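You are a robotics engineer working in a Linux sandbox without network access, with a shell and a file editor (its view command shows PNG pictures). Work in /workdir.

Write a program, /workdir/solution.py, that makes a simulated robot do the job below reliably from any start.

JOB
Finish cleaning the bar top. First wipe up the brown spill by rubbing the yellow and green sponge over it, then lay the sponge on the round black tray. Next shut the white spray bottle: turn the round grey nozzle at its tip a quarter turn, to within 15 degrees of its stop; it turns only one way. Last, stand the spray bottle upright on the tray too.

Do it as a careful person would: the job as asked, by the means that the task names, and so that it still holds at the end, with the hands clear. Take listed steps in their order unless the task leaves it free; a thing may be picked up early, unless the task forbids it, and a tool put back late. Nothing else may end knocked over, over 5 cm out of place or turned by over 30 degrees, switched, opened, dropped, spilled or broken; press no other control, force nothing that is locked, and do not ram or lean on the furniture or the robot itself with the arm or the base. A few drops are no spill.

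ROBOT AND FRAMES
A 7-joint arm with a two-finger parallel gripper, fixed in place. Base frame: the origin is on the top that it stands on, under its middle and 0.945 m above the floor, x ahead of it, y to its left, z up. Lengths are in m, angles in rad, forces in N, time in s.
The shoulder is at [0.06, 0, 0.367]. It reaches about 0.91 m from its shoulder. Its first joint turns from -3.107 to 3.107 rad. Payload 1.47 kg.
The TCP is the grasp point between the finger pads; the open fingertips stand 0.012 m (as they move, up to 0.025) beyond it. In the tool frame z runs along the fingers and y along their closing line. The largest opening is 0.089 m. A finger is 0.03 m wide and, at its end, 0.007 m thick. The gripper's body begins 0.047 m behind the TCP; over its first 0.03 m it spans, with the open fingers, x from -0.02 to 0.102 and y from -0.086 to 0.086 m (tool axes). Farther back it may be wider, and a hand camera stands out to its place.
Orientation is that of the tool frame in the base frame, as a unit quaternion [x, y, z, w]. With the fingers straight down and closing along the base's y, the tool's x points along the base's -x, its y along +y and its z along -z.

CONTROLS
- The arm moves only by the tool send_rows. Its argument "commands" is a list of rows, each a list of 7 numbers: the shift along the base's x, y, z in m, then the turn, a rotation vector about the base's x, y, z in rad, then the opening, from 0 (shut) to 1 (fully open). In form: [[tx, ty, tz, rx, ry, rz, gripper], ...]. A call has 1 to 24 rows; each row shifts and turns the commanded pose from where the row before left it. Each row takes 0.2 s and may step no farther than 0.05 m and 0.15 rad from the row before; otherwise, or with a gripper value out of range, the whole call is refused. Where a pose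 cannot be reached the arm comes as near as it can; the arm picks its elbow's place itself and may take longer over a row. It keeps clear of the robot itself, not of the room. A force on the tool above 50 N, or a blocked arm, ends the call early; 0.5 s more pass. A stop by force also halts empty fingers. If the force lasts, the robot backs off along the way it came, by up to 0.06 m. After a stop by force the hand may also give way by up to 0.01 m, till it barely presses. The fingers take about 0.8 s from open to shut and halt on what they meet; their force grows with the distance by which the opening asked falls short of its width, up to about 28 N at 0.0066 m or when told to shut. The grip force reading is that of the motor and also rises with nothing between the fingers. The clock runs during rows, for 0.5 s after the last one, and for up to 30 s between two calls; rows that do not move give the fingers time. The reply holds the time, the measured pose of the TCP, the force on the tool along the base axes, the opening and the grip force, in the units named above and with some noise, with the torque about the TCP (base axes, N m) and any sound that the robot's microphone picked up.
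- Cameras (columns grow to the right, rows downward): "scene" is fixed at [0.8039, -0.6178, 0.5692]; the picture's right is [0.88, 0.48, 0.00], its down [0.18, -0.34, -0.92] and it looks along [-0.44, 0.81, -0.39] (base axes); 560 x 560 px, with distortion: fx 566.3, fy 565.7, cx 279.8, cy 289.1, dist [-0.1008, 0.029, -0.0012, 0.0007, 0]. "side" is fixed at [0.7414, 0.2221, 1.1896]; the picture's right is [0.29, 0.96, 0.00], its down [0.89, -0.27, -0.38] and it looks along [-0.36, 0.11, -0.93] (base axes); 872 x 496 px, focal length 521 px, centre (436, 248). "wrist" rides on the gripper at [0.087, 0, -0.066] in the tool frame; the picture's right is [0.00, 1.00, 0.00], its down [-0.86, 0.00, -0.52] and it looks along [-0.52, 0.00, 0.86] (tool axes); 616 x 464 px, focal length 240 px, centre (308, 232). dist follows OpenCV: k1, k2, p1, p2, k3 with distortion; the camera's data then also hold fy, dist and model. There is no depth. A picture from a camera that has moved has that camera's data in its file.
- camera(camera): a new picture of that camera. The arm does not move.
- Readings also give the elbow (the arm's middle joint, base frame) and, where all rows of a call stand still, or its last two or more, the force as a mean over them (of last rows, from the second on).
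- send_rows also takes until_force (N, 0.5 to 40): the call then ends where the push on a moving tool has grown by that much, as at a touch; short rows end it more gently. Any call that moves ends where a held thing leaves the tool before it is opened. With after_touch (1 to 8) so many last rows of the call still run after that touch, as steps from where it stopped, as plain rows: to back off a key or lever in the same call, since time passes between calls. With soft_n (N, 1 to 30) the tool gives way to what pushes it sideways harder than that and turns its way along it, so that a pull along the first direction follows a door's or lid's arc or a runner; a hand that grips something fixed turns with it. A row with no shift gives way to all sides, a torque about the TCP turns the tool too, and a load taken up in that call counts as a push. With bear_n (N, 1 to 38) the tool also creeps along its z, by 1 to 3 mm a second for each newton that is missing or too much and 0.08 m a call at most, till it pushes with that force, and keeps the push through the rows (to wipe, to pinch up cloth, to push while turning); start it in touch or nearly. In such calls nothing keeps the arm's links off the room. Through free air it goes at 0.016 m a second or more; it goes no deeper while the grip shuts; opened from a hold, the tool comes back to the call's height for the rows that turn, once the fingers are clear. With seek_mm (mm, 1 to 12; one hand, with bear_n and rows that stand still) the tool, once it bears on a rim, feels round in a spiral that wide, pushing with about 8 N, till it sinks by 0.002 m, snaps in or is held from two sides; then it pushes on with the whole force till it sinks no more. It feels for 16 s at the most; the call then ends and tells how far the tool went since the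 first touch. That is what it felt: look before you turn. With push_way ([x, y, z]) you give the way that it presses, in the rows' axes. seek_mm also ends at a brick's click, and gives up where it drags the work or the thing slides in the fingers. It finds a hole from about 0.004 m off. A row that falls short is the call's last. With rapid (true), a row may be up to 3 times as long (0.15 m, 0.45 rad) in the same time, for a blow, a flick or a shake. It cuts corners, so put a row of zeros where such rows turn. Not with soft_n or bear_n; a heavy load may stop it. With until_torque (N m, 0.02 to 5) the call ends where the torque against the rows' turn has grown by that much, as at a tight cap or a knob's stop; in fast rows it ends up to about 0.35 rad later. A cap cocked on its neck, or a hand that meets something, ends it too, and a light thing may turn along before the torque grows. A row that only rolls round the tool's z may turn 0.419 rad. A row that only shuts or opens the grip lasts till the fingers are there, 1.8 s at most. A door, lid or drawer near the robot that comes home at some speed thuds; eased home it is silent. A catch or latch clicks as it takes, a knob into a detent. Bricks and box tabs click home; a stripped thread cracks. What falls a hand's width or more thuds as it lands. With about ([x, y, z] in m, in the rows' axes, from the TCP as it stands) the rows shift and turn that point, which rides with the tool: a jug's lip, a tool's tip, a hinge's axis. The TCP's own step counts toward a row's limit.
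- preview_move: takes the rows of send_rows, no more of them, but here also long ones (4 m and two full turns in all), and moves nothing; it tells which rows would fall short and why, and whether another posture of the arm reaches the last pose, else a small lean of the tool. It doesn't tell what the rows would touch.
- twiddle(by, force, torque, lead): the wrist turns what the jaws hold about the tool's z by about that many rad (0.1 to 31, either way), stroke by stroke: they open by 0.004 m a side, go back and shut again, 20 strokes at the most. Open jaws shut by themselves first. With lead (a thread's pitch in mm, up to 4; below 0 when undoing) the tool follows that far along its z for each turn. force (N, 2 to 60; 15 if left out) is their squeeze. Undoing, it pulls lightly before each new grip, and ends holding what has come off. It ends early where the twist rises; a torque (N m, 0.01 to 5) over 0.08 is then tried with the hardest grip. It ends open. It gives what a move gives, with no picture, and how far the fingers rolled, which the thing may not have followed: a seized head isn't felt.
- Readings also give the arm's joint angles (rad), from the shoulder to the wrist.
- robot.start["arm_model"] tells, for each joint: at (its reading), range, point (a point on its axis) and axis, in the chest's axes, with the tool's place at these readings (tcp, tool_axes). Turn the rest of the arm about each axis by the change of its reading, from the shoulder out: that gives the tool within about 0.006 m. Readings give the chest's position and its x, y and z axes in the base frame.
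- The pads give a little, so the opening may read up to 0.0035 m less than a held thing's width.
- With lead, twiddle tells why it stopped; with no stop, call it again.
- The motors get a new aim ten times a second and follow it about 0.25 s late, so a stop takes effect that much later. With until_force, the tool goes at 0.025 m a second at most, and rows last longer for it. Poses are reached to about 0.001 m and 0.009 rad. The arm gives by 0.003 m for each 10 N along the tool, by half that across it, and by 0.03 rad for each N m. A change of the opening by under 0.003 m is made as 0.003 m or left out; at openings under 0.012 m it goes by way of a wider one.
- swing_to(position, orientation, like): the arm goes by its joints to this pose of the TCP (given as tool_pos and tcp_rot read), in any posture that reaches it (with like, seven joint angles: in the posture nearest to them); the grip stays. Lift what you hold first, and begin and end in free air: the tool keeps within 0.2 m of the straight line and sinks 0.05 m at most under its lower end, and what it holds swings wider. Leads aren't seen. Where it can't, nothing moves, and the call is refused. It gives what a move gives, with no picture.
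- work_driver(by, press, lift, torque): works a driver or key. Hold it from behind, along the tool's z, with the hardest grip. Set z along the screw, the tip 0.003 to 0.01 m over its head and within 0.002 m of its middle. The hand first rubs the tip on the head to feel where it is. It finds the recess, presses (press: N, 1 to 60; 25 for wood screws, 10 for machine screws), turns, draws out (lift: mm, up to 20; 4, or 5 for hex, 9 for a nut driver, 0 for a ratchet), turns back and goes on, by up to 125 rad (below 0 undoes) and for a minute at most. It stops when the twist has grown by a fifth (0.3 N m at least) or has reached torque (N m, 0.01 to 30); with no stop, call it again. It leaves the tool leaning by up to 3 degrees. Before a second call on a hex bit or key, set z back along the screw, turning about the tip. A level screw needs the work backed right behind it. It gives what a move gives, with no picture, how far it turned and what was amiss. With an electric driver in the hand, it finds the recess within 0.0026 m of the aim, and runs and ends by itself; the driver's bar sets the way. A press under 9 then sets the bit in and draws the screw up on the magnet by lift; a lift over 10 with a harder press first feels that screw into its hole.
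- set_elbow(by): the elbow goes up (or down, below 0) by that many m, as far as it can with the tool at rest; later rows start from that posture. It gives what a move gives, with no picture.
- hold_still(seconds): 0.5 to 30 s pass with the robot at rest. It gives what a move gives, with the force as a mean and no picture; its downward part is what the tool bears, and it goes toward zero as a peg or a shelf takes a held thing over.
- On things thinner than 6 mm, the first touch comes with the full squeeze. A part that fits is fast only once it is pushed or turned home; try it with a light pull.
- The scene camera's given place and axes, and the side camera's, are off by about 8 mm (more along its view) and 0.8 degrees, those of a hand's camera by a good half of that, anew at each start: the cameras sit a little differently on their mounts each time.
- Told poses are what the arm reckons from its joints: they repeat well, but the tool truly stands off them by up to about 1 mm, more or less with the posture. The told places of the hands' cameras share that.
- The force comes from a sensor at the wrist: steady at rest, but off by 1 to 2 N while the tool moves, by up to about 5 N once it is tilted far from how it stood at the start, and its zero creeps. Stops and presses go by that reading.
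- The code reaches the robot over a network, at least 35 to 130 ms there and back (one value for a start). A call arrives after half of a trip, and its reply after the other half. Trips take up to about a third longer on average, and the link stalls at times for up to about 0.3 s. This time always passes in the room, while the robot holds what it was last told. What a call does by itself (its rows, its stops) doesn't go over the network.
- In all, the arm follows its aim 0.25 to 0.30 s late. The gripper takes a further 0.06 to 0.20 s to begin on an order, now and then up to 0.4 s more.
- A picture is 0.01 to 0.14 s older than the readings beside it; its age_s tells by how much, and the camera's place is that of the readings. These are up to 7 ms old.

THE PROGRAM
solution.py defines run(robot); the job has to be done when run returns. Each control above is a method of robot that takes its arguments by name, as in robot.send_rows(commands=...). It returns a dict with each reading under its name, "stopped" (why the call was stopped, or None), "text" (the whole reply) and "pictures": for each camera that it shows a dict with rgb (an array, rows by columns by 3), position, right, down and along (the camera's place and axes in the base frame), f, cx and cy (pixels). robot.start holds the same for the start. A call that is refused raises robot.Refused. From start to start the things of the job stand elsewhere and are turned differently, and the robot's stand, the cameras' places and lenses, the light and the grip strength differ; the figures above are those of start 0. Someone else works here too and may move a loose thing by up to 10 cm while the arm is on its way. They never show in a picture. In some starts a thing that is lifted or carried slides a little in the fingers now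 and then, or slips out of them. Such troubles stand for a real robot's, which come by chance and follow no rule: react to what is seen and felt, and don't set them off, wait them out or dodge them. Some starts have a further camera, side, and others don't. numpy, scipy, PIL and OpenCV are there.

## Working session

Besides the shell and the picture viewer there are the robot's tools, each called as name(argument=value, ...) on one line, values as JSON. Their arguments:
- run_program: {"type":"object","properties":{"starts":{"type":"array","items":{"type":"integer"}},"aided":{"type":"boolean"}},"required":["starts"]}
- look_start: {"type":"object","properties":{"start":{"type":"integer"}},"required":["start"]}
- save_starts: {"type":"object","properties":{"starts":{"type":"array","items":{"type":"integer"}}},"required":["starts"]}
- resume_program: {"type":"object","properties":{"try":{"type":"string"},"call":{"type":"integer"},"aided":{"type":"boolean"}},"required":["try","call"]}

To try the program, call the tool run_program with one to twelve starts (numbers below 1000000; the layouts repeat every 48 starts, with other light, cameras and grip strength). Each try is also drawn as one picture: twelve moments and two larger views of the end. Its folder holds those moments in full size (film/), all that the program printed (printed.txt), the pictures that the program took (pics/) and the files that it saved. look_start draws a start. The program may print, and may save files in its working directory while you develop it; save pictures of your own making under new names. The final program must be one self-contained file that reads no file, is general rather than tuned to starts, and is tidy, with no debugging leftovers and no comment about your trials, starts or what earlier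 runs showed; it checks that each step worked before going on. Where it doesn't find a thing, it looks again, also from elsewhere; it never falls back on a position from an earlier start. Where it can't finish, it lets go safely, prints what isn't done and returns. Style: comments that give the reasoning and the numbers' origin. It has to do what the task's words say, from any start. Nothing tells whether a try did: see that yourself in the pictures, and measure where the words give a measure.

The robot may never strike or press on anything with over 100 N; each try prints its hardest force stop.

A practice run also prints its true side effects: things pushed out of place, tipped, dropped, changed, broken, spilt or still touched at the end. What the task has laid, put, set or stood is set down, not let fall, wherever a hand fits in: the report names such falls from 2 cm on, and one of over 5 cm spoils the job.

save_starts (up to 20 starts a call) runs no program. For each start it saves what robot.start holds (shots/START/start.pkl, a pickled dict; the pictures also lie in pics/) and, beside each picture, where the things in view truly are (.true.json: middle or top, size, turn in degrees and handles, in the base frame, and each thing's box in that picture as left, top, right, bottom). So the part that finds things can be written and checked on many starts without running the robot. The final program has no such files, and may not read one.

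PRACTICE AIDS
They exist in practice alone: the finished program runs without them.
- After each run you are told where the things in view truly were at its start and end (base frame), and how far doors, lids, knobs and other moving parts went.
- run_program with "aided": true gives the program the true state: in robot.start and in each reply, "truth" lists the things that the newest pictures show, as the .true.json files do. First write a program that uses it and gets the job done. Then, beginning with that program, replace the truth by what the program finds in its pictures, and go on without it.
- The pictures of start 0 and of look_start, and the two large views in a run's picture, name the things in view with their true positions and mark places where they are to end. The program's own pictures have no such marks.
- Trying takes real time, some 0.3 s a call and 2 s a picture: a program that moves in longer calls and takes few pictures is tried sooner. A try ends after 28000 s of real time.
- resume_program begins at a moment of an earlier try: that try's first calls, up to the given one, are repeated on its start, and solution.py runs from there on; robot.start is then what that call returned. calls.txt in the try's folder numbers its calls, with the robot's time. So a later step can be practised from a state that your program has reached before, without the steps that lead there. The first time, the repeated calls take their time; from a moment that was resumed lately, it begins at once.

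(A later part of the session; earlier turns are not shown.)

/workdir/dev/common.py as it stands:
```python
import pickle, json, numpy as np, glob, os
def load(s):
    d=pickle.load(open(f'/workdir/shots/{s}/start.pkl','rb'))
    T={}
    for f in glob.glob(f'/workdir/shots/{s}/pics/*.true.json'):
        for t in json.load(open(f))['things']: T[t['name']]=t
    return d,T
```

View /workdir/dev/side0.png

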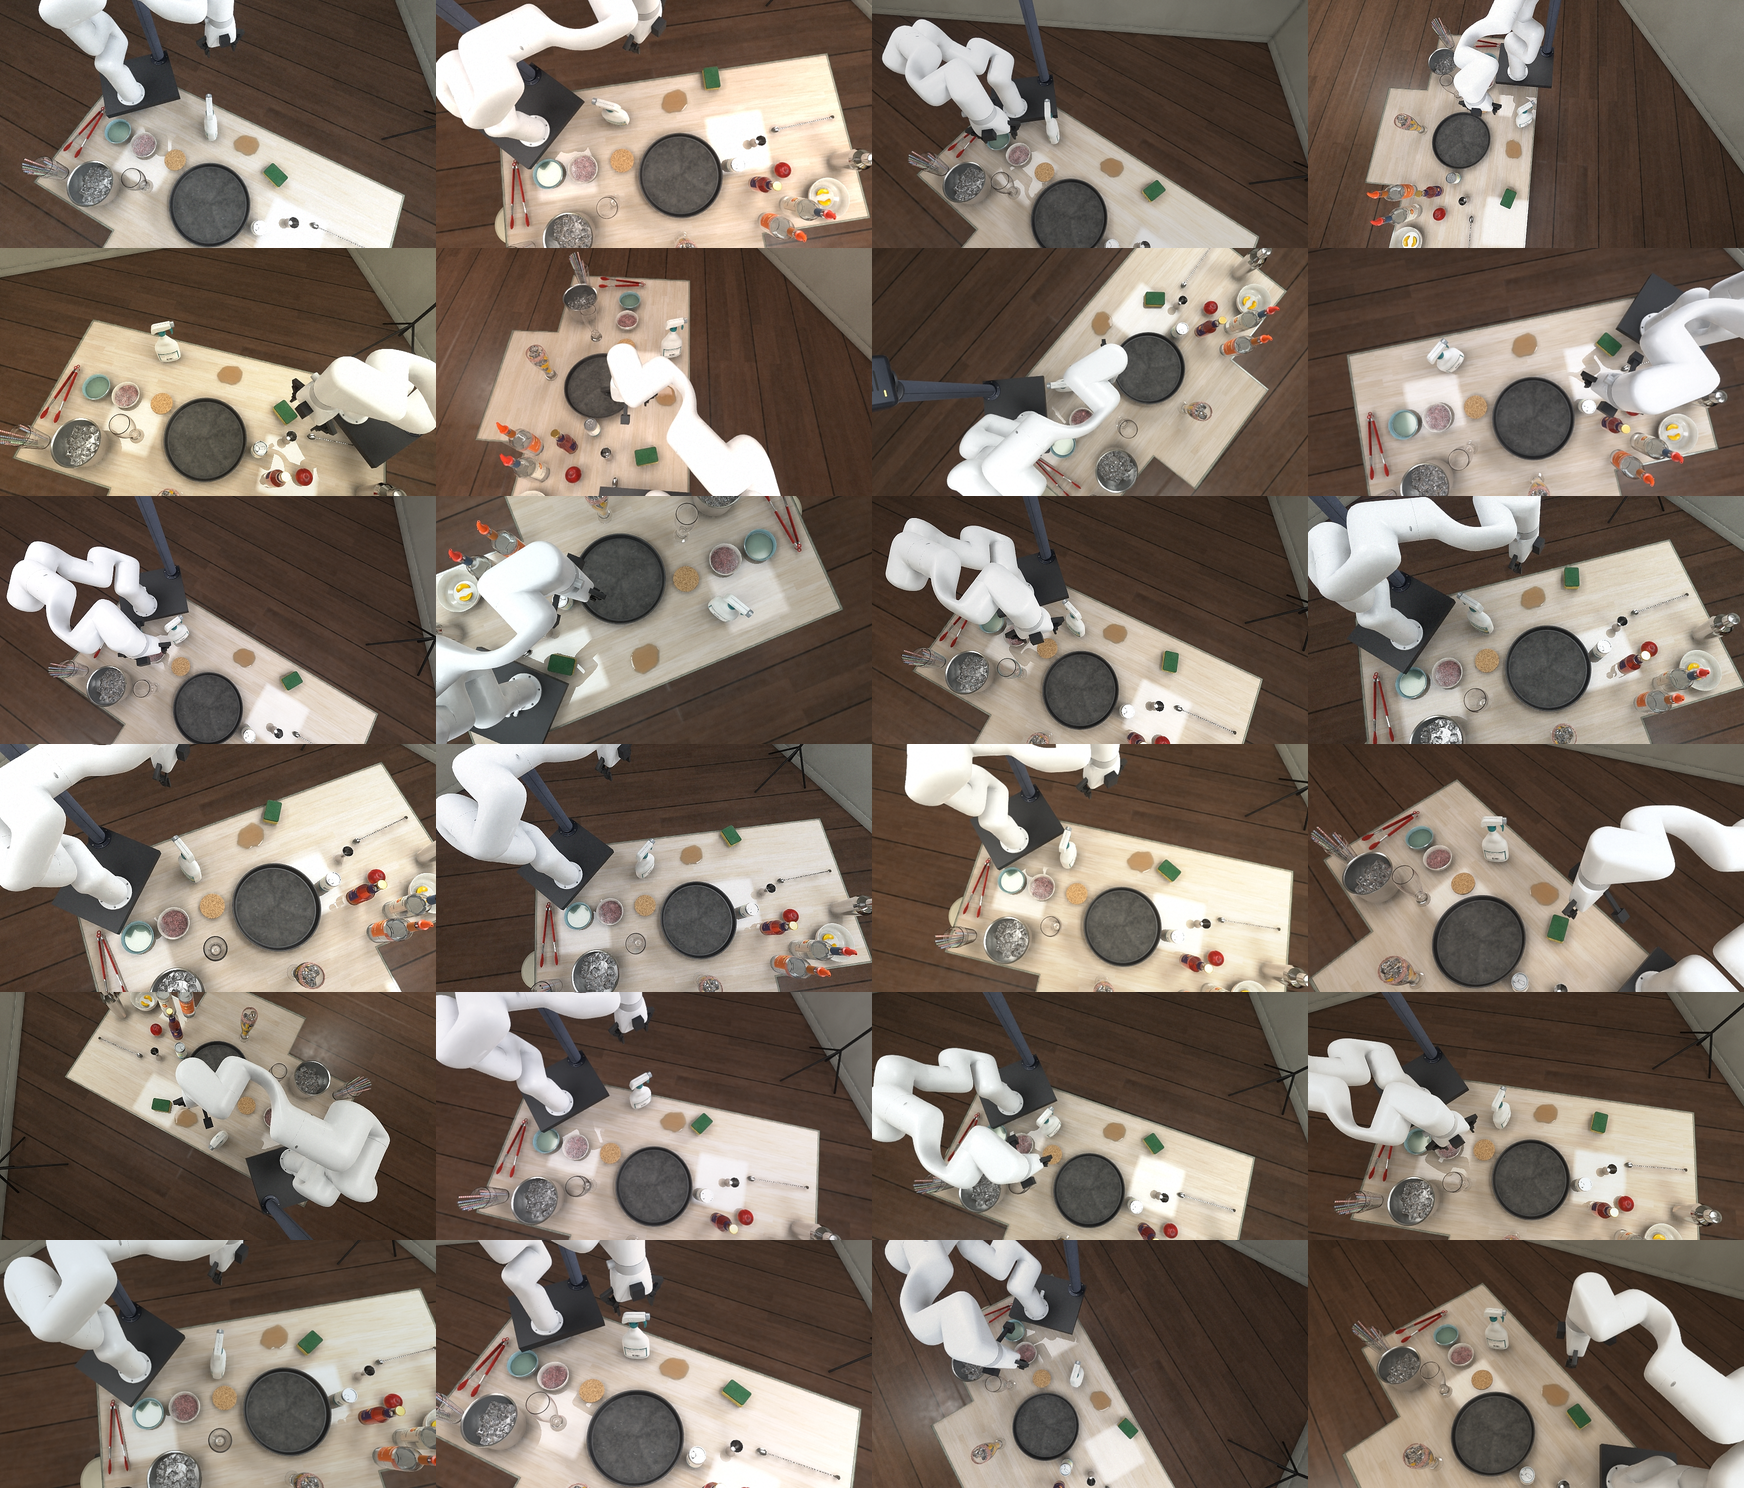

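View /workdir/dev/scene0.png

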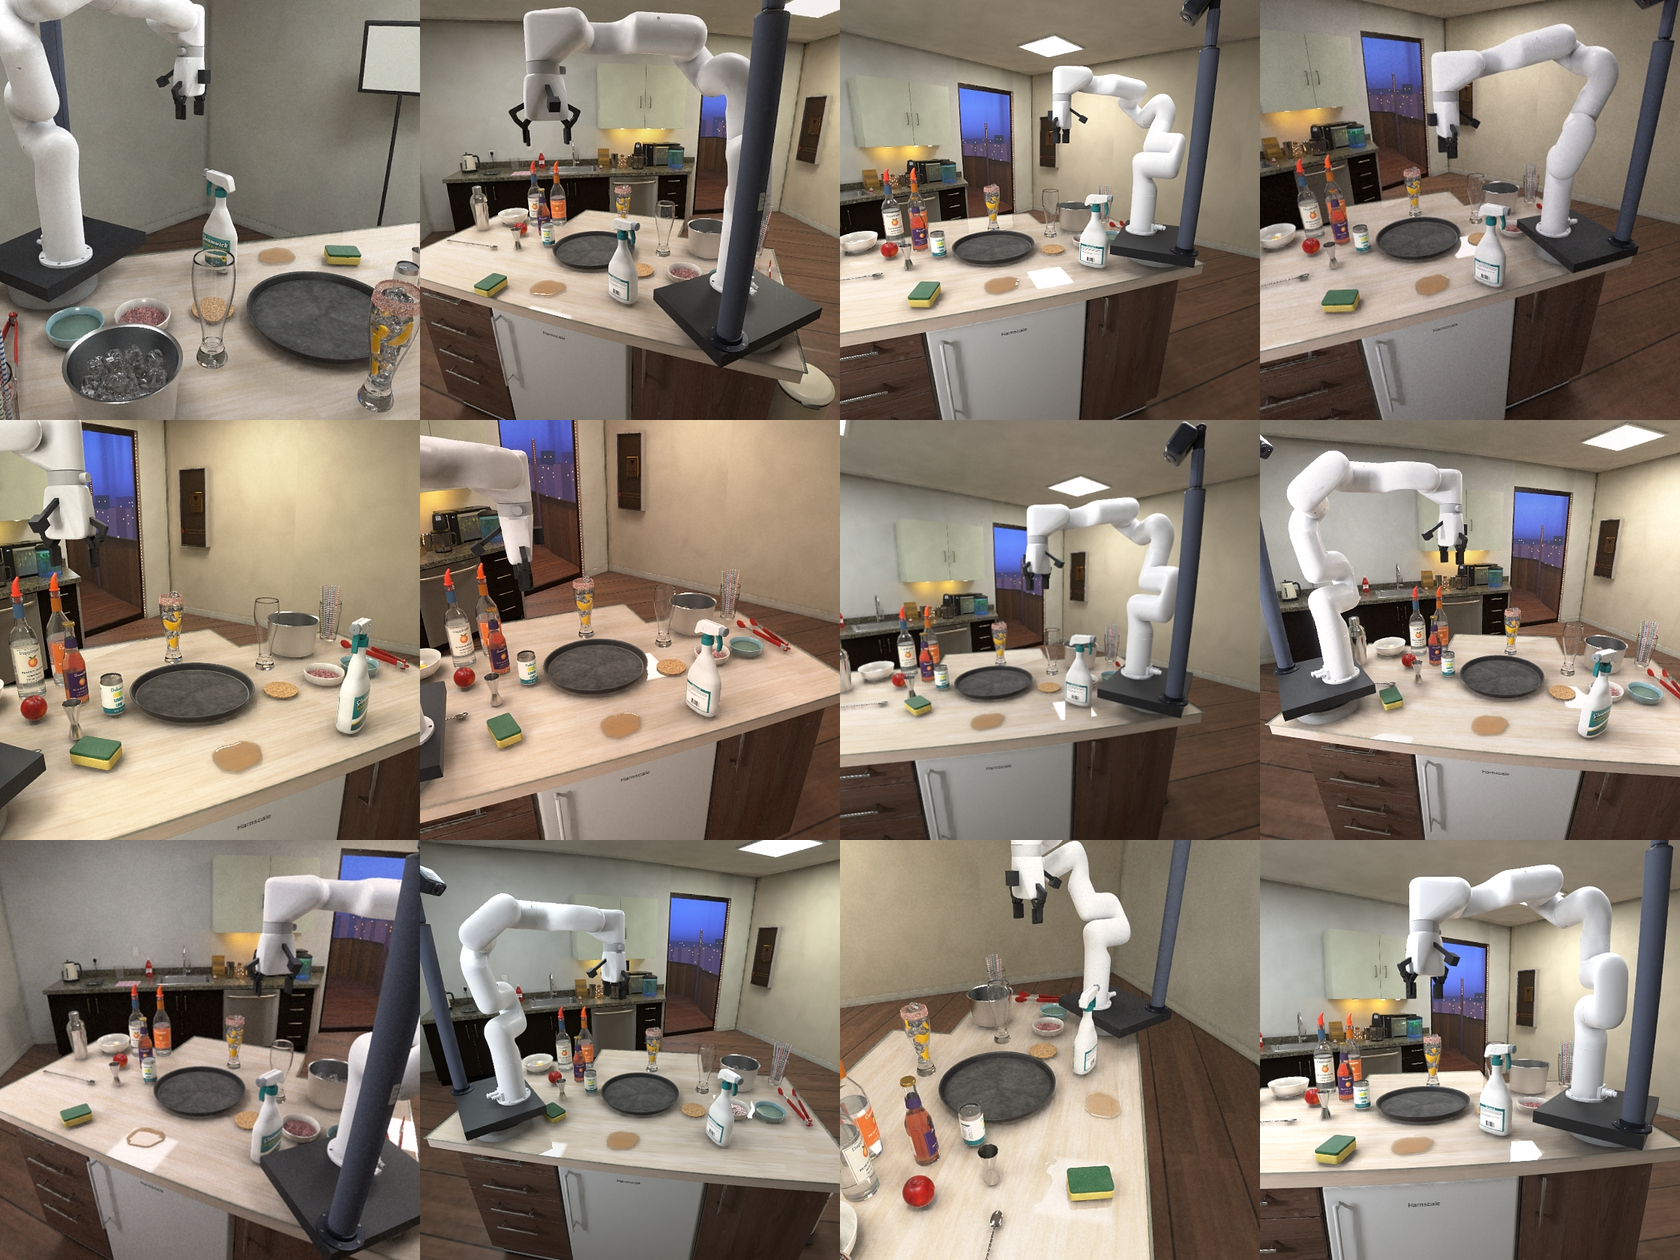

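View /workdir/dev/side1.png

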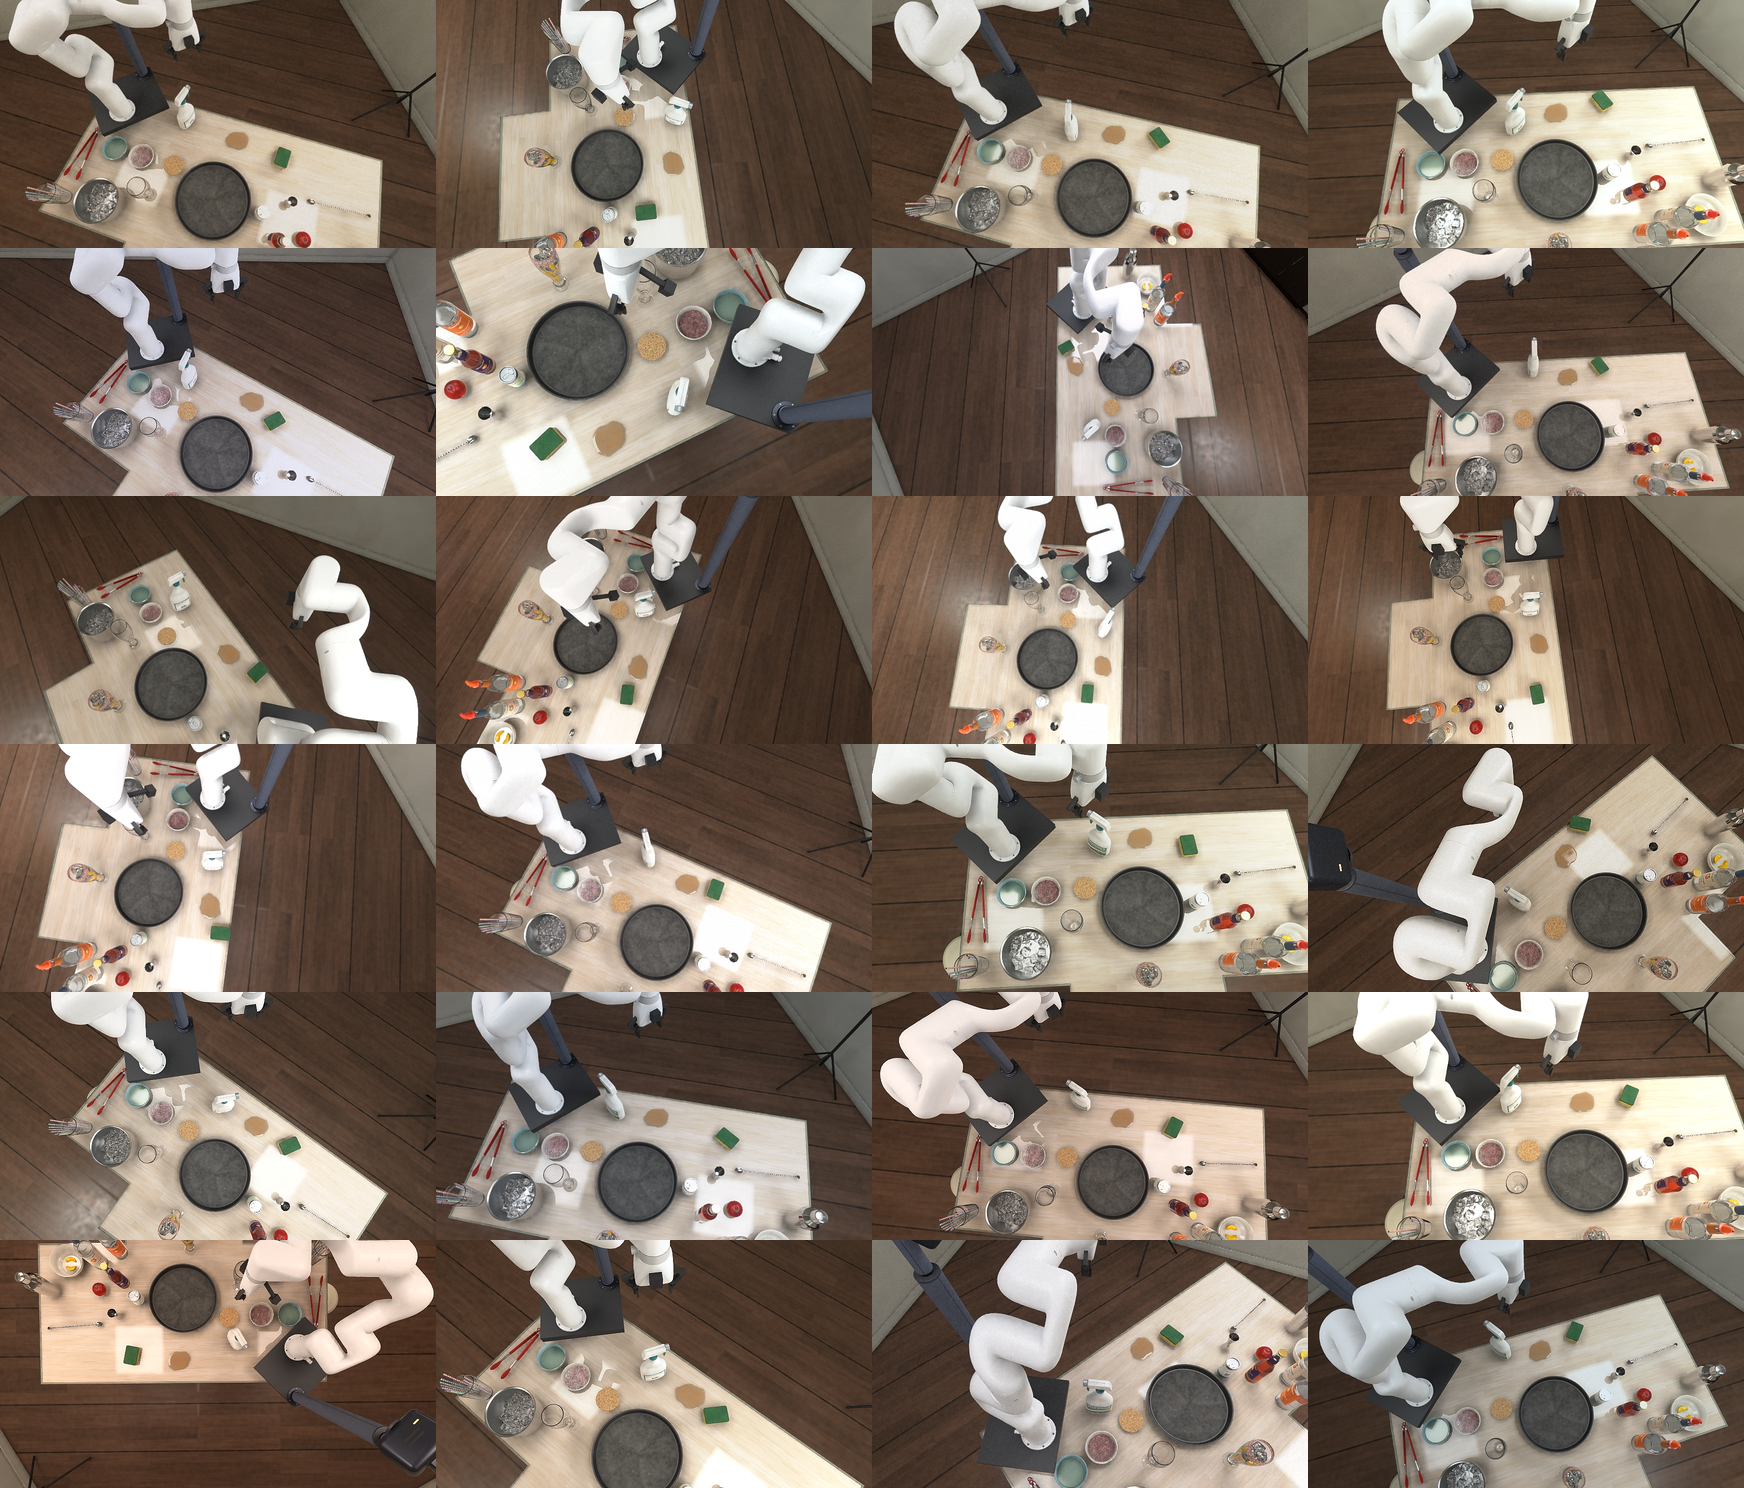

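```bash
cd /workdir/dev; python3 -c "
from common import *
from PIL import Image
L=[]
for s in range(60):
    for cam in ['scene','wrist']:
        for t in json.load(open(f'../shots/{s}/pics/000_{cam}.true.json'))['things']:
            if t['name']=='spray bottle' and 'box' in t:
                b=t['box'];L.append((max(b[2]-b[0],b[3]-b[1]),s,cam,b))
L.sort(reverse=True)
im=Image.new('RGB',(400*4,400*3))
for i,(sz,s,cam,b) in enumerate(L[:12]):
    print(sz,s,cam,b)
    I=Image.open(f'../shots/{s}/pics/000_{cam}.png')
    cx,cy=(b[0]+b[2])/2,(b[1]+b[3])/2;h=sz*.55
    im.paste(I.crop((int(cx-h),int(cy-h),int(cx+h),int(cy+h))).resize((400,400),Image.LANCZOS),(i%4*400,i//4*400))
im.save('b.png')
"
```

```text
236 3 wrist [379, 43, 615, 140]
225 19 wrist [391, 49, 616, 133]
221 32 scene [401, 339, 471, 560]
208 48 wrist [406, 52, 614, 157]
208 15 scene [353, 355, 453, 563]
206 44 wrist [371, 0, 577, 132]
203 40 scene [349, 310, 424, 513]
203 34 scene [191, 325, 243, 528]
200 52 scene [310, 347, 396, 547]
185 11 wrist [42, 0, 227, 110]
183 27 wrist [38, 74, 221, 120]
174 41 wrist [34, 132, 208, 254]
```

View /workdir/dev/b.png

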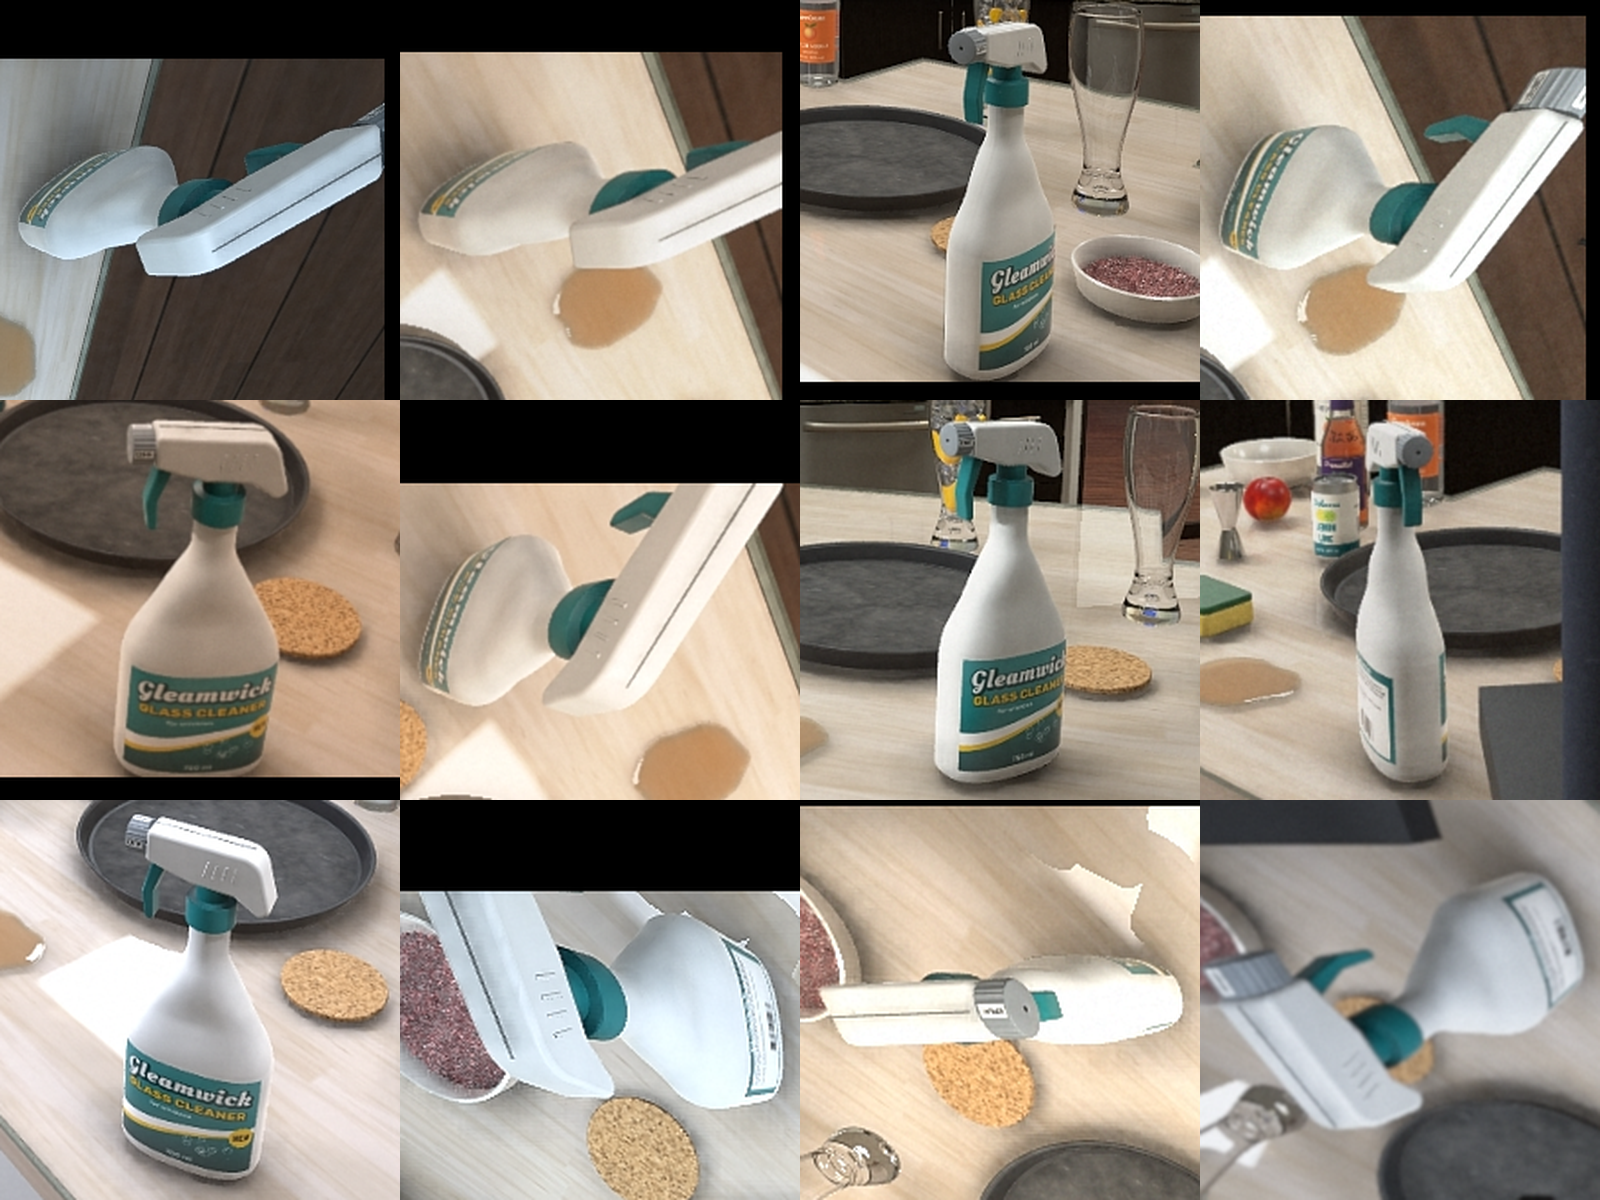

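```bash
cd /workdir/dev; python3 -c "
from common import *
np.set_printoptions(precision=3,suppress=True,linewidth=200)
for s in list(range(48)):
    d,T=load(s)
    b=T['spray bottle'];n=T['spray bottle nozzle'];sp=T['sponge'];tr=T['round tray']
    am=d['arm_model'];sh=np.array(d['chest position'])+np.array(d['chest axes']).T@np.array(am['point'][1])
    a=np.radians(tr['yaw']);R=np.array([[np.cos(a),np.sin(a)],[-np.sin(a),np.cos(a)]]);o=np.array(tr['centre'][:2])
    f=lambda p:R@(np.array(p[:2])-o)
    c=np.array(sp['corners']);e1=c[1]-c[0];e2=c[2]-c[1]
    e=e1 if np.linalg.norm(e1[:2])>np.linalg.norm(e2[:2]) else e2
    sy=np.degrees(np.arctan2(e[1],e[0]));v=np.array(sp['centre'])-sh
    rad=np.degrees(np.arctan2(v[1],v[0]))
    ax=np.array(n['axis']);by=np.radians(b['yaw'])
    vb=np.array(n['centre'])-sh
    print(s,sh,tr['yaw'],'sh',f(sh),'B',f(b['centre']),int((b['yaw']-tr['yaw'])%360),'S',f(sp['centre']),int((sy-tr['yaw'])%180),'d3 %.3f'%np.linalg.norm(v),'rel',int((sy-rad+90)%180-90),'ax %.1f'%(ax[0]*np.cos(by)+ax[1]*np.sin(by)),'nd %.2f'%np.linalg.norm(vb[:2]),int((b['yaw']-np.degrees(np.arctan2(vb[1],vb[0]))+180)%360-180))
"
python3 -c "
from common import *
A={}
for s in range(60):
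    d,T=load(s);tr=T['round tray']
    a=np.radians(tr['yaw']);R=np.array([[np.cos(a),np.sin(a)],[-np.sin(a),np.cos(a)]]);o=np.array(tr['centre'][:2])
    for k,t in T.items():
        if k.startswith('spray') or k in('sponge','round tray'):continue
        A.setdefault(k,[]).append(list(R@(np.array(t['centre'][:2])-o))+[t['centre'][2]]+t.get('size',[0,0,0]))
for k,v in A.items(): print(k,np.round(np.mean(v,0),3),np.round(np.std(v,0)[:2],3))
for s in range(0,60,6):
    d,T=load(s);p=d['pictures']['wrist'];print(p['f'],p['cx'],p['cy'],p.get('dist'),p['rgb'].shape,d['finger_gap'],d['tcp_rot'],p['position']-d['tool_pos'],p['along'])
"
```

```text
0 [0.06  0.    0.367] -135.0 sh [ 0.557 -0.257] B [ 0.156 -0.302] 122 S [-0.204 -0.243] 160 d3 0.839 rel -18 ax 1.0 nd 0.39 -71
1 [ 0.06  -0.     0.367] -135.0 sh [ 0.557 -0.257] B [ 0.233 -0.279] 156 S [-0.203 -0.391] 88 d3 0.848 rel 78 ax 1.0 nd 0.28 -32
2 [0.06  0.    0.367] -135.0 sh [ 0.557 -0.257] B [ 0.327 -0.284] 131 S [-0.26 -0.33] 71 d3 0.893 rel 66 ax 1.0 nd 0.21 -66
3 [ 0.06  -0.     0.367] 180.0 sh [ 0.44 -0.3 ] B [ 0.154 -0.369] 126 S [-0.307 -0.32 ] 162 d3 0.826 rel -18 ax 1.0 nd 0.28 -76
4 [0.06  0.    0.367] -45.0 sh [-0.557 -0.257] B [ 0.279 -0.332] 27 S [-0.307 -0.198] 139 d3 0.435 rel -53 ax 1.0 nd 0.80 33
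5 [ 0.06  -0.     0.367] 0.0 sh [-0.54 -0.3 ] B [ 0.212 -0.336] 104 S [-0.326 -0.248] 104 d3 0.414 rel -89 ax 1.0 nd 0.77 110
6 [0.06  0.    0.367] -135.0 sh [ 0.557 -0.258] B [ 0.32 -0.25] 135 S [-0.284 -0.191] 128 d3 0.914 rel -46 ax 1.0 nd 0.20 -52
7 [0.06  0.    0.367] -45.0 sh [-0.557 -0.257] B [ 0.288 -0.308] 39 S [-0.386 -0.242] 127 d3 0.391 rel -57 ax 1.0 nd 0.81 44
8 [0.06  0.    0.367] -135.0 sh [ 0.557 -0.257] B [ 0.33  -0.231] 70 S [-0.296 -0.342] 59 d3 0.927 rel 54 ax 1.0 nd 0.24 -114
9 [0.06  0.    0.367] -45.0 sh [-0.457 -0.258] B [ 0.31 -0.26] 117 S [-0.324 -0.219] 145 d3 0.377 rel -50 ax 1.0 nd 0.79 120
10 [0.06  0.    0.367] -135.0 sh [ 0.458 -0.257] B [ 0.16  -0.249] 160 S [-0.321 -0.303] 104 d3 0.856 rel -79 ax 1.0 nd 0.25 -21
11 [ 0.06  -0.     0.367] -135.0 sh [ 0.508 -0.257] B [ 0.222 -0.252] 133 S [-0.22  -0.356] 74 d3 0.814 rel 66 ax 1.0 nd 0.25 -53
12 [ 0.06  -0.     0.367] -135.0 sh [ 0.557 -0.257] B [ 0.264 -0.262] 107 S [-0.158 -0.379] 54 d3 0.806 rel 45 ax 1.0 nd 0.28 -83
13 [0.06  0.    0.367] -135.0 sh [ 0.557 -0.257] B [ 0.211 -0.273] 43 S [-0.243 -0.385] 110 d3 0.883 rel -78 ax 1.0 nd 0.39 -144
14 [0.06  0.    0.367] -135.0 sh [ 0.557 -0.257] B [ 0.309 -0.255] 85 S [-0.163 -0.296] 150 d3 0.802 rel -32 ax 1.0 nd 0.26 -105
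15 [0.06  0.    0.367] 0.0 sh [-0.54 -0.3 ] B [ 0.239 -0.286] 44 S [-0.174 -0.245] 119 d3 0.510 rel -69 ax 1.0 nd 0.74 45
16 [0.06  0.    0.367] -135.0 sh [ 0.557 -0.257] B [ 0.189 -0.339] 74 S [-0.178 -0.318] 19 d3 0.817 rel 14 ax 1.0 nd 0.40 -124
17 [0.06  0.    0.367] -135.0 sh [ 0.508 -0.257] B [ 0.152 -0.383] 43 S [-0.165 -0.331] 56 d3 0.763 rel 50 ax 1.0 nd 0.42 -159
18 [0.06  0.    0.367] -135.0 sh [ 0.508 -0.258] B [ 0.283 -0.222] 69 S [-0.233 -0.321] 144 d3 0.822 rel -40 ax 1.0 nd 0.24 -113
19 [ 0.06  -0.     0.367] -135.0 sh [ 0.557 -0.257] B [ 0.174 -0.259] 74 S [-0.286 -0.304] 83 d3 0.914 rel 79 ax 1.0 nd 0.40 -113
20 [0.06  0.    0.367] -135.0 sh [ 0.557 -0.258] B [ 0.236 -0.231] 72 S [-0.166 -0.26 ] 32 d3 0.804 rel 31 ax 1.0 nd 0.34 -111
21 [ 0.06  -0.     0.367] -135.0 sh [ 0.508 -0.257] B [ 0.141 -0.32 ] 20 S [-0.29  -0.301] 162 d3 0.873 rel -21 ax 1.0 nd 0.42 -170
22 [ 0.06  -0.     0.367] -135.0 sh [ 0.557 -0.257] B [ 0.144 -0.271] 134 S [-0.223 -0.371] 14 d3 0.863 rel 6 ax 1.0 nd 0.38 -53
23 [ 0.06  -0.     0.367] -45.0 sh [-0.457 -0.258] B [ 0.346 -0.267] 44 S [-0.172 -0.326] 175 d3 0.457 rel 8 ax 1.0 nd 0.77 47
24 [ 0.06  -0.     0.367] -135.0 sh [ 0.557 -0.257] B [ 0.254 -0.344] 76 S [-0.265 -0.288] 85 d3 0.895 rel 82 ax 1.0 nd 0.34 -127
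25 [0.06  0.    0.367] -135.0 sh [ 0.508 -0.257] B [ 0.198 -0.354] 62 S [-0.237 -0.165] 90 d3 0.828 rel -82 ax 1.0 nd 0.36 -140
26 [0.06  0.    0.367] -135.0 sh [ 0.557 -0.257] B [ 0.182 -0.284] 103 S [-0.248 -0.347] 136 d3 0.883 rel -50 ax 1.0 nd 0.37 -88
27 [ 0.06  -0.     0.367] -135.0 sh [ 0.458 -0.257] B [ 0.168 -0.257] 47 S [-0.255 -0.362] 118 d3 0.801 rel -69 ax 1.0 nd 0.33 -139
28 [0.06  0.    0.367] -135.0 sh [ 0.557 -0.257] B [ 0.316 -0.245] 98 S [-0.175 -0.278] 59 d3 0.812 rel 58 ax 1.0 nd 0.24 -90
29 [0.06  0.    0.367] -135.0 sh [ 0.508 -0.257] B [ 0.228 -0.3  ] 52 S [-0.216 -0.247] 18 d3 0.804 rel 19 ax 1.0 nd 0.32 -142
30 [0.06  0.    0.367] -45.0 sh [-0.358 -0.257] B [ 0.347 -0.221] 129 S [-0.144 -0.373] 120 d3 0.427 rel -31 ax 1.0 nd 0.74 129
31 [0.06  0.    0.367] -135.0 sh [ 0.557 -0.257] B [ 0.168 -0.38 ] 88 S [-0.214 -0.368] 117 d3 0.854 rel -70 ax 1.0 nd 0.43 -115
32 [0.06  0.    0.367] -45.0 sh [-0.457 -0.258] B [ 0.358 -0.259] 88 S [-0.19 -0.38] 98 d3 0.458 rel -56 ax 1.0 nd 0.82 91
33 [0.06  0.    0.367] -135.0 sh [ 0.508 -0.257] B [ 0.278 -0.24 ] 123 S [-0.173 -0.316] 14 d3 0.768 rel 9 ax 1.0 nd 0.20 -63
34 [ 0.06  -0.     0.367] -135.0 sh [ 0.508 -0.257] B [ 0.192 -0.32 ] 152 S [-0.177 -0.24 ] 178 d3 0.770 rel 0 ax 1.0 nd 0.29 -45
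35 [0.06  0.    0.367] -180.0 sh [ 0.54 -0.3 ] B [ 0.17  -0.287] 87 S [-0.295 -0.277] 5 d3 0.906 rel 6 ax 1.0 nd 0.37 -98
36 [ 0.06  -0.     0.367] -135.0 sh [ 0.508 -0.257] B [ 0.187 -0.304] 100 S [-0.151 -0.386] 92 d3 0.758 rel 81 ax 1.0 nd 0.33 -96
37 [0.06  0.    0.367] -135.0 sh [ 0.557 -0.257] B [ 0.209 -0.361] 128 S [-0.163 -0.344] 92 d3 0.805 rel 85 ax 1.0 nd 0.35 -76
38 [ 0.06  -0.     0.367] -135.0 sh [ 0.557 -0.257] B [ 0.167 -0.281] 141 S [-0.235 -0.263] 93 d3 0.866 rel -86 ax 1.0 nd 0.36 -47
39 [0.06  0.    0.367] -135.0 sh [ 0.557 -0.258] B [ 0.286 -0.287] 108 S [-0.184 -0.389] 127 d3 0.830 rel -62 ax 1.0 nd 0.27 -88
40 [ 0.06  -0.     0.367] -135.0 sh [ 0.557 -0.257] B [ 0.166 -0.295] 46 S [-0.215 -0.331] 59 d3 0.852 rel 54 ax 1.0 nd 0.43 -143
41 [0.06  0.    0.367] -135.0 sh [ 0.458 -0.257] B [ 0.175 -0.314] 141 S [-0.369 -0.262] 146 d3 0.899 rel -33 ax 1.0 nd 0.26 -58
42 [0.06  0.    0.367] -135.0 sh [ 0.557 -0.257] B [ 0.194 -0.375] 151 S [-0.281 -0.288] 66 d3 0.910 rel 64 ax 1.0 nd 0.35 -52
43 [0.06  0.    0.367] -135.0 sh [ 0.557 -0.257] B [ 0.301 -0.32 ] 46 S [-0.243 -0.331] 60 d3 0.877 rel 55 ax 1.0 nd 0.31 -152
44 [ 0.06  -0.     0.367] -135.0 sh [ 0.557 -0.257] B [ 0.265 -0.217] 120 S [-0.267 -0.289] 78 d3 0.896 rel 76 ax 1.0 nd 0.27 -60
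45 [0.06  0.    0.367] -135.0 sh [ 0.557 -0.258] B [ 0.151 -0.301] 55 S [-0.158 -0.309] 43 d3 0.798 rel 39 ax 1.0 nd 0.44 -135
46 [ 0.06  -0.     0.367] -135.0 sh [ 0.557 -0.257] B [ 0.305 -0.222] 138 S [-0.171 -0.276] 96 d3 0.809 rel -84 ax 1.0 nd 0.22 -41
47 [0.06  0.    0.367] -135.0 sh [ 0.557 -0.258] B [ 0.158 -0.372] 124 S [-0.225 -0.355] 49 d3 0.863 rel 42 ax 1.0 nd 0.40 -78
plain tall glass [0.285 0.07  0.113 0.079 0.079 0.226] [0. 0.]
ice cube [0.174 0.21  0.155 0.031 0.032 0.031] [0.194 0.062]
coaster [ 0.235 -0.095  0.003  0.1    0.1    0.006] [0. 0.]
twist-off cap [-0.305  0.085  0.226  0.032  0.032  0.008] [0. 0.]
pour spout [-0.379  0.21   0.305  0.03   0.03   0.072] [0.05  0.025]
ring pull [-0.233 -0.008  0.097  0.     0.     0.   ] [0. 0.]
scored flap [-0.212 -0.     0.095  0.     0.     0.   ] [0. 0.]
peach bellini bottle [-0.305  0.085  0.113  0.06   0.06   0.226] [0. 0.]
lemon-lime soda can [-0.225 -0.005  0.05   0.057  0.057  0.099] [0.    0.001]
spirit measure [-0.335 -0.085  0.044  0.044  0.042  0.088] [0. 0.]
nectarine [-0.419  0.046  0.03   0.066  0.065  0.059] [0. 0.]
peach schnapps bottle [-0.419  0.19   0.146  0.077  0.077  0.292] [0. 0.]
peach vodka bottle [-0.318  0.24   0.143  0.081  0.081  0.286] [0. 0.]
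sugar dish [ 0.4   -0.085  0.014  0.124  0.121  0.027] [0. 0.]
239.6 308.0 232.0 None (464, 616, 3) 0.0887 [0.001, 1.0, 0.0, 0.0] [-0.0864  0.0003  0.0664] [ 0.5179 -0.0021 -0.8554]
239.6 308.0 232.0 None (464, 616, 3) 0.0889 [-0.001, 1.0, 0.0, 0.0] [-0.086   0.0001  0.0665] [ 5.184e-01 -1.000e-04 -8.551e-01]
239.6 308.0 232.0 None (464, 616, 3) 0.0888 [0.0, 1.0, -0.001, 0.0] [-0.0858  0.0004  0.0664] [ 0.5178 -0.001  -0.8555]
239.6 308.0 232.0 None (464, 616, 3) 0.0889 [-0.001, 1.0, 0.0, 0.0] [-0.0862 -0.0003  0.0667] [ 5.168e-01  6.000e-04 -8.561e-01]
239.6 308.0 232.0 None (464, 616, 3) 0.0888 [0.001, 1.0, 0.001, 0.0] [-0.0858  0.      0.0666] [ 0.5176  0.0014 -0.8556]
239.6 308.0 232.0 None (464, 616, 3) 0.0888 [0.0, 1.0, 0.0, 0.0] [-0.0859 -0.0002  0.0665] [ 5.167e-01  4.000e-04 -8.562e-01]
239.6 308.0 232.0 None (464, 616, 3) 0.0888 [0.0, 1.0, 0.002, 0.002] [-0.0857 -0.0002  0.0665] [ 0.5205  0.002  -0.8538]
239.6 308.0 232.0 None (464, 616, 3) 0.0887 [-0.002, 1.0, 0.0, 0.001] [-0.0861 -0.0003  0.0665] [ 0.5188  0.0031 -0.8549]
239.6 308.0 232.0 None (464, 616, 3) 0.0888 [0.001, 1.0, 0.0, 0.0] [-0.086   0.0001  0.0663] [ 5.181e-01 -1.000e-04 -8.554e-01]
239.6 308.0 232.0 None (464, 616, 3) 0.0888 [0.0, 1.0, 0.0, 0.0] [-0.0862  0.0001  0.0664] [ 5.171e-01 -4.000e-04 -8.560e-01]
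```

```bash
cd /workdir/dev; cat > kin0.py <<'E'
import numpy as np
from scipy.spatial.transform import Rotation as Rot
def screw(p,a,t):
    T=np.eye(4);R=Rot.from_rotvec(np.array(a)/np.linalg.norm(a)*t).as_matrix();T[:3,:3]=R;T[:3,3]=p-R@p;return T
def zero_model(d):
    am=d['arm_model'];P=np.array(am['point']);A=np.array(am['axis']);T=np.eye(4);P0=[];A0=[]
    for i in range(7):
        P0.append(T[:3,:3]@P[i]+T[:3,3]);A0.append(T[:3,:3]@A[i]);T=T@screw(P[i],A[i],-am['at'][i])
    return np.array(P0),np.array(A0),T[:3,:3]@am['tcp']+T[:3,3],T[:3,:3]@np.array(am['tool_axes']).T
E
python3 -c "
from common import *;from kin0 import *
np.set_printoptions(precision=4,suppress=True,linewidth=200)
for s in [0,4,9,33]:
    d,T=load(s);print(*zero_model(d),sep='\n');print(d['arm_model']['at'],d['joint angles'])
for s in range(0,60,3):
    d,T=load(s);print(d['joint angles'],d['elbow'],d['tool_pos'])
" | awk 'NR<=19 || NR>76'
```

```text
[[ 0.06    0.      0.    ]
 [ 0.06    0.      0.    ]
 [ 0.06   -0.      0.293 ]
 [ 0.1126 -0.      0.293 ]
 [ 0.0351  0.      0.6355]
 [ 0.0351  0.      0.6355]
 [-0.0409 -0.      0.7324]]
[[ 0.      0.      1.    ]
 [ 0.0001  1.      0.    ]
 [ 0.0001  0.      1.    ]
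 [ 0.      1.     -0.    ]
 [ 0.0001  0.      1.    ]
 [ 0.      1.     -0.    ]
 [ 0.0001  0.      1.    ]]
[-0.0409 -0.      0.8822]
[[-1.      0.      0.0001]
 [-0.     -1.      0.    ]
 [ 0.0001  0.      1.    ]]
[1.16187, -0.20333, 0.1405, 2.03959, 0.02932, 1.30411, -1.84743] [1.162, -0.202, 0.14, 2.04, 0.03, 1.304, -1.847]
[1.162, -0.202, 0.14, 2.04, 0.03, 1.304, -1.847] [0.0501, -0.0048, 0.6641] [0.1653, 0.4061, 0.4018]
[-0.623, -0.363, 0.298, 2.18, 0.108, 1.311, 2.77] [0.023, 0.0461, 0.659] [0.4234, -0.1014, 0.3985]
[1.169, -0.351, -0.529, 2.016, -0.176, 1.433, -2.452] [0.0622, -0.0639, 0.658] [0.3985, 0.1969, 0.4396]
[-0.757, -0.26, 0.372, 1.897, 0.094, 1.489, 2.735] [0.0528, 0.0329, 0.6628] [0.4448, -0.1274, 0.4647]
[1.114, -0.328, 0.103, 1.981, 0.033, 1.489, -1.932] [0.035, -0.0379, 0.6609] [0.1828, 0.3589, 0.4631]
[1.442, -0.953, -0.82, 2.29, -0.637, 1.606, -2.281] [0.0703, -0.2211, 0.5661] [0.3767, 0.0639, 0.3938]
[1.443, -0.73, -0.934, 2.049, -0.565, 1.58, -2.494] [0.08, -0.176, 0.6061] [0.4383, 0.0436, 0.4279]
[0.702, -0.211, 0.047, 1.965, 0.01, 1.388, -2.396] [0.0511, -0.0051, 0.6651] [0.3637, 0.2853, 0.4313]
[1.166, -0.386, 0.108, 2.107, 0.042, 1.417, -1.88] [0.0301, -0.0551, 0.6579] [0.1574, 0.3527, 0.4357]
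[0.86, 0.066, 0.122, 1.669, -0.009, 1.408, -2.159] [0.1019, 0.058, 0.6559] [0.3382, 0.4131, 0.4298]
[-0.864, -0.246, 0.358, 1.866, 0.086, 1.508, 2.62] [0.058, 0.03, 0.6631] [0.4285, -0.1743, 0.4719]
[0.511, -0.061, 0.035, 1.646, 0.002, 1.555, -2.594] [0.0891, 0.019, 0.663] [0.4475, 0.2367, 0.4884]
[1.454, -0.721, -0.808, 1.941, -0.504, 1.719, -2.438] [0.0779, -0.1691, 0.6108] [0.4116, 0.0641, 0.484]
[1.26, 0.063, 0.103, 1.78, -0.007, 1.3, -1.777] [0.0761, 0.069, 0.656] [0.1642, 0.4863, 0.3919]
[1.545, -0.274, 0.105, 1.969, 0.028, 1.445, -1.503] [0.054, -0.0289, 0.6629] [0.0216, 0.3955, 0.4502]
[1.023, -0.386, 0.106, 2.059, 0.04, 1.466, -2.023] [0.0229, -0.0499, 0.658] [0.2055, 0.3334, 0.4521]
[1.204, -0.651, -0.627, 2.178, -0.363, 1.518, -2.438] [0.0369, -0.145, 0.626] [0.3772, 0.1066, 0.4342]
[-0.932, -0.236, 0.284, 2.033, 0.066, 1.335, 2.471] [0.0601, 0.0238, 0.664] [0.3974, -0.2374, 0.4119]
[1.072, -0.792, -0.38, 2.224, -0.269, 1.67, -2.37] [-0.006, -0.1621, 0.607] [0.3017, 0.108, 0.4689]
[-1.344, 0.068, -0.002, 1.676, 0.0, 1.4, 1.796] [0.0758, -0.0698, 0.6562] [0.1711, -0.4863, 0.4267]
```

```bash
cd /workdir/dev; cat > carve.py <<'E'
from common import *;from kin0 import *
import cv2
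from PIL import Image
P0=np.array([[0,0,0],[0,0,0],[0,0,.293],[.0525,0,.293],[-.025,0,.6355],[-.025,0,.6355],[-.101,0,.7324]])+[.06,0,.367]
A0=np.array([[0,0,1],[0,1,0]]*3+[[0,0,1]],float)
def links(q):
    T=np.eye(4);L=[]
    for i in range(7): T=T@screw(P0[i],A0[i],q[i]);L.append(T)
    return L
def proj(p,X):
    v=X-p['position'];z=v@p['along'];x=v@p['right']/z;y=v@p['down']/z
    if p.get('dist') is not None:
        k1,k2,p1,p2,k3=p['dist'];r=x*x+y*y;g=1+k1*r+k2*r*r
        z=np.where(r>1.2,-1,z)
        x,y=x*g+2*p1*x*y+p2*(r+2*x*x),y*g+p1*(r+2*y*y)+2*p2*x*y
    return p['f']*x+p['cx'],p.get('fy',p['f'])*y+p['cy'],z
if __name__=='__main__':
  h=.005
  cen=[[0,0,-.05],[0,0,.08],[.03,0,.24],[0,0,.38],[-.02,0,.55],[-.06,0,.66],[-.1,0,.8]]
  g=np.arange(-.18,.1801,h);G=np.stack(np.meshgrid(g,g,g,indexing='ij'),-1).reshape(-1,3).astype(np.float32)
  bg=np.zeros((7,len(G)));n=np.zeros((7,len(G)))
  for s in range(60):
    d,T=load(s);L=links(d['arm_model']['at'])
    for cam in['side','scene']:
        p=d['pictures'][cam];im=cv2.GaussianBlur(p['rgb'].astype(np.float32),(0,0),1)
        mn=im.min(2);w=np.percentile(mn,97)
        B=(mn<.45*w)|((im.max(2)-mn)>.25*im.max(2))
        for k in range(7):
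            X=(G+np.array(cen[k])+[.06,0,.367])@L[k][:3,:3].T+L[k][:3,3]
            u,v,z=proj(p,X);ok=(z>0)&(u>0)&(v>0)&(u<B.shape[1]-1)&(v<B.shape[0]-1)
            bg[k,ok]+=B[v[ok].astype(int),u[ok].astype(int)];n[k]+=ok
  np.savez('carve.npz',r=bg/np.maximum(n,1),cen=cen)
E
python3 carve.py; cat > showc.py <<'E'
import numpy as np,cv2
D=np.load('carve.npz');r=D['r'].reshape(7,73,73,73);cen=D['cen']
rows=[]
for ax in[1,0]:
  row=[]
  for k in range(7):
    m=r[k].min(ax).T[::-1]
    im=cv2.applyColorMap(np.clip(255-m*255/.5,0,255).astype(np.uint8),cv2.COLORMAP_VIRIDIS)
    im=cv2.resize(im,None,fx=4,fy=4,interpolation=cv2.INTER_NEAREST)
    for t in np.arange(-.2,1,.05):
        u=int((t-cen[k][1-ax]+.1825)/.005*4);v=int((cen[k][2]-t+.1825)/.005*4)
        cv2.line(im,(u,0),(u,292),(0,0,255) if abs(t)<1e-6 else (90,90,90),1);cv2.line(im,(0,v),(292,v),(90,90,90),1);cv2.putText(im,'%.2f'%t,(0,v),0,.35,(255,255,255))
    cv2.putText(im,f'L{k+1} '+'yx'[ax],(200,20),0,.6,(255,255,255))
    row.append(im)
  rows.append(np.hstack(row[1:]))
cv2.imwrite('c.png',np.vstack(rows))
E
python3 showc.py
```

```text
(no output)
```

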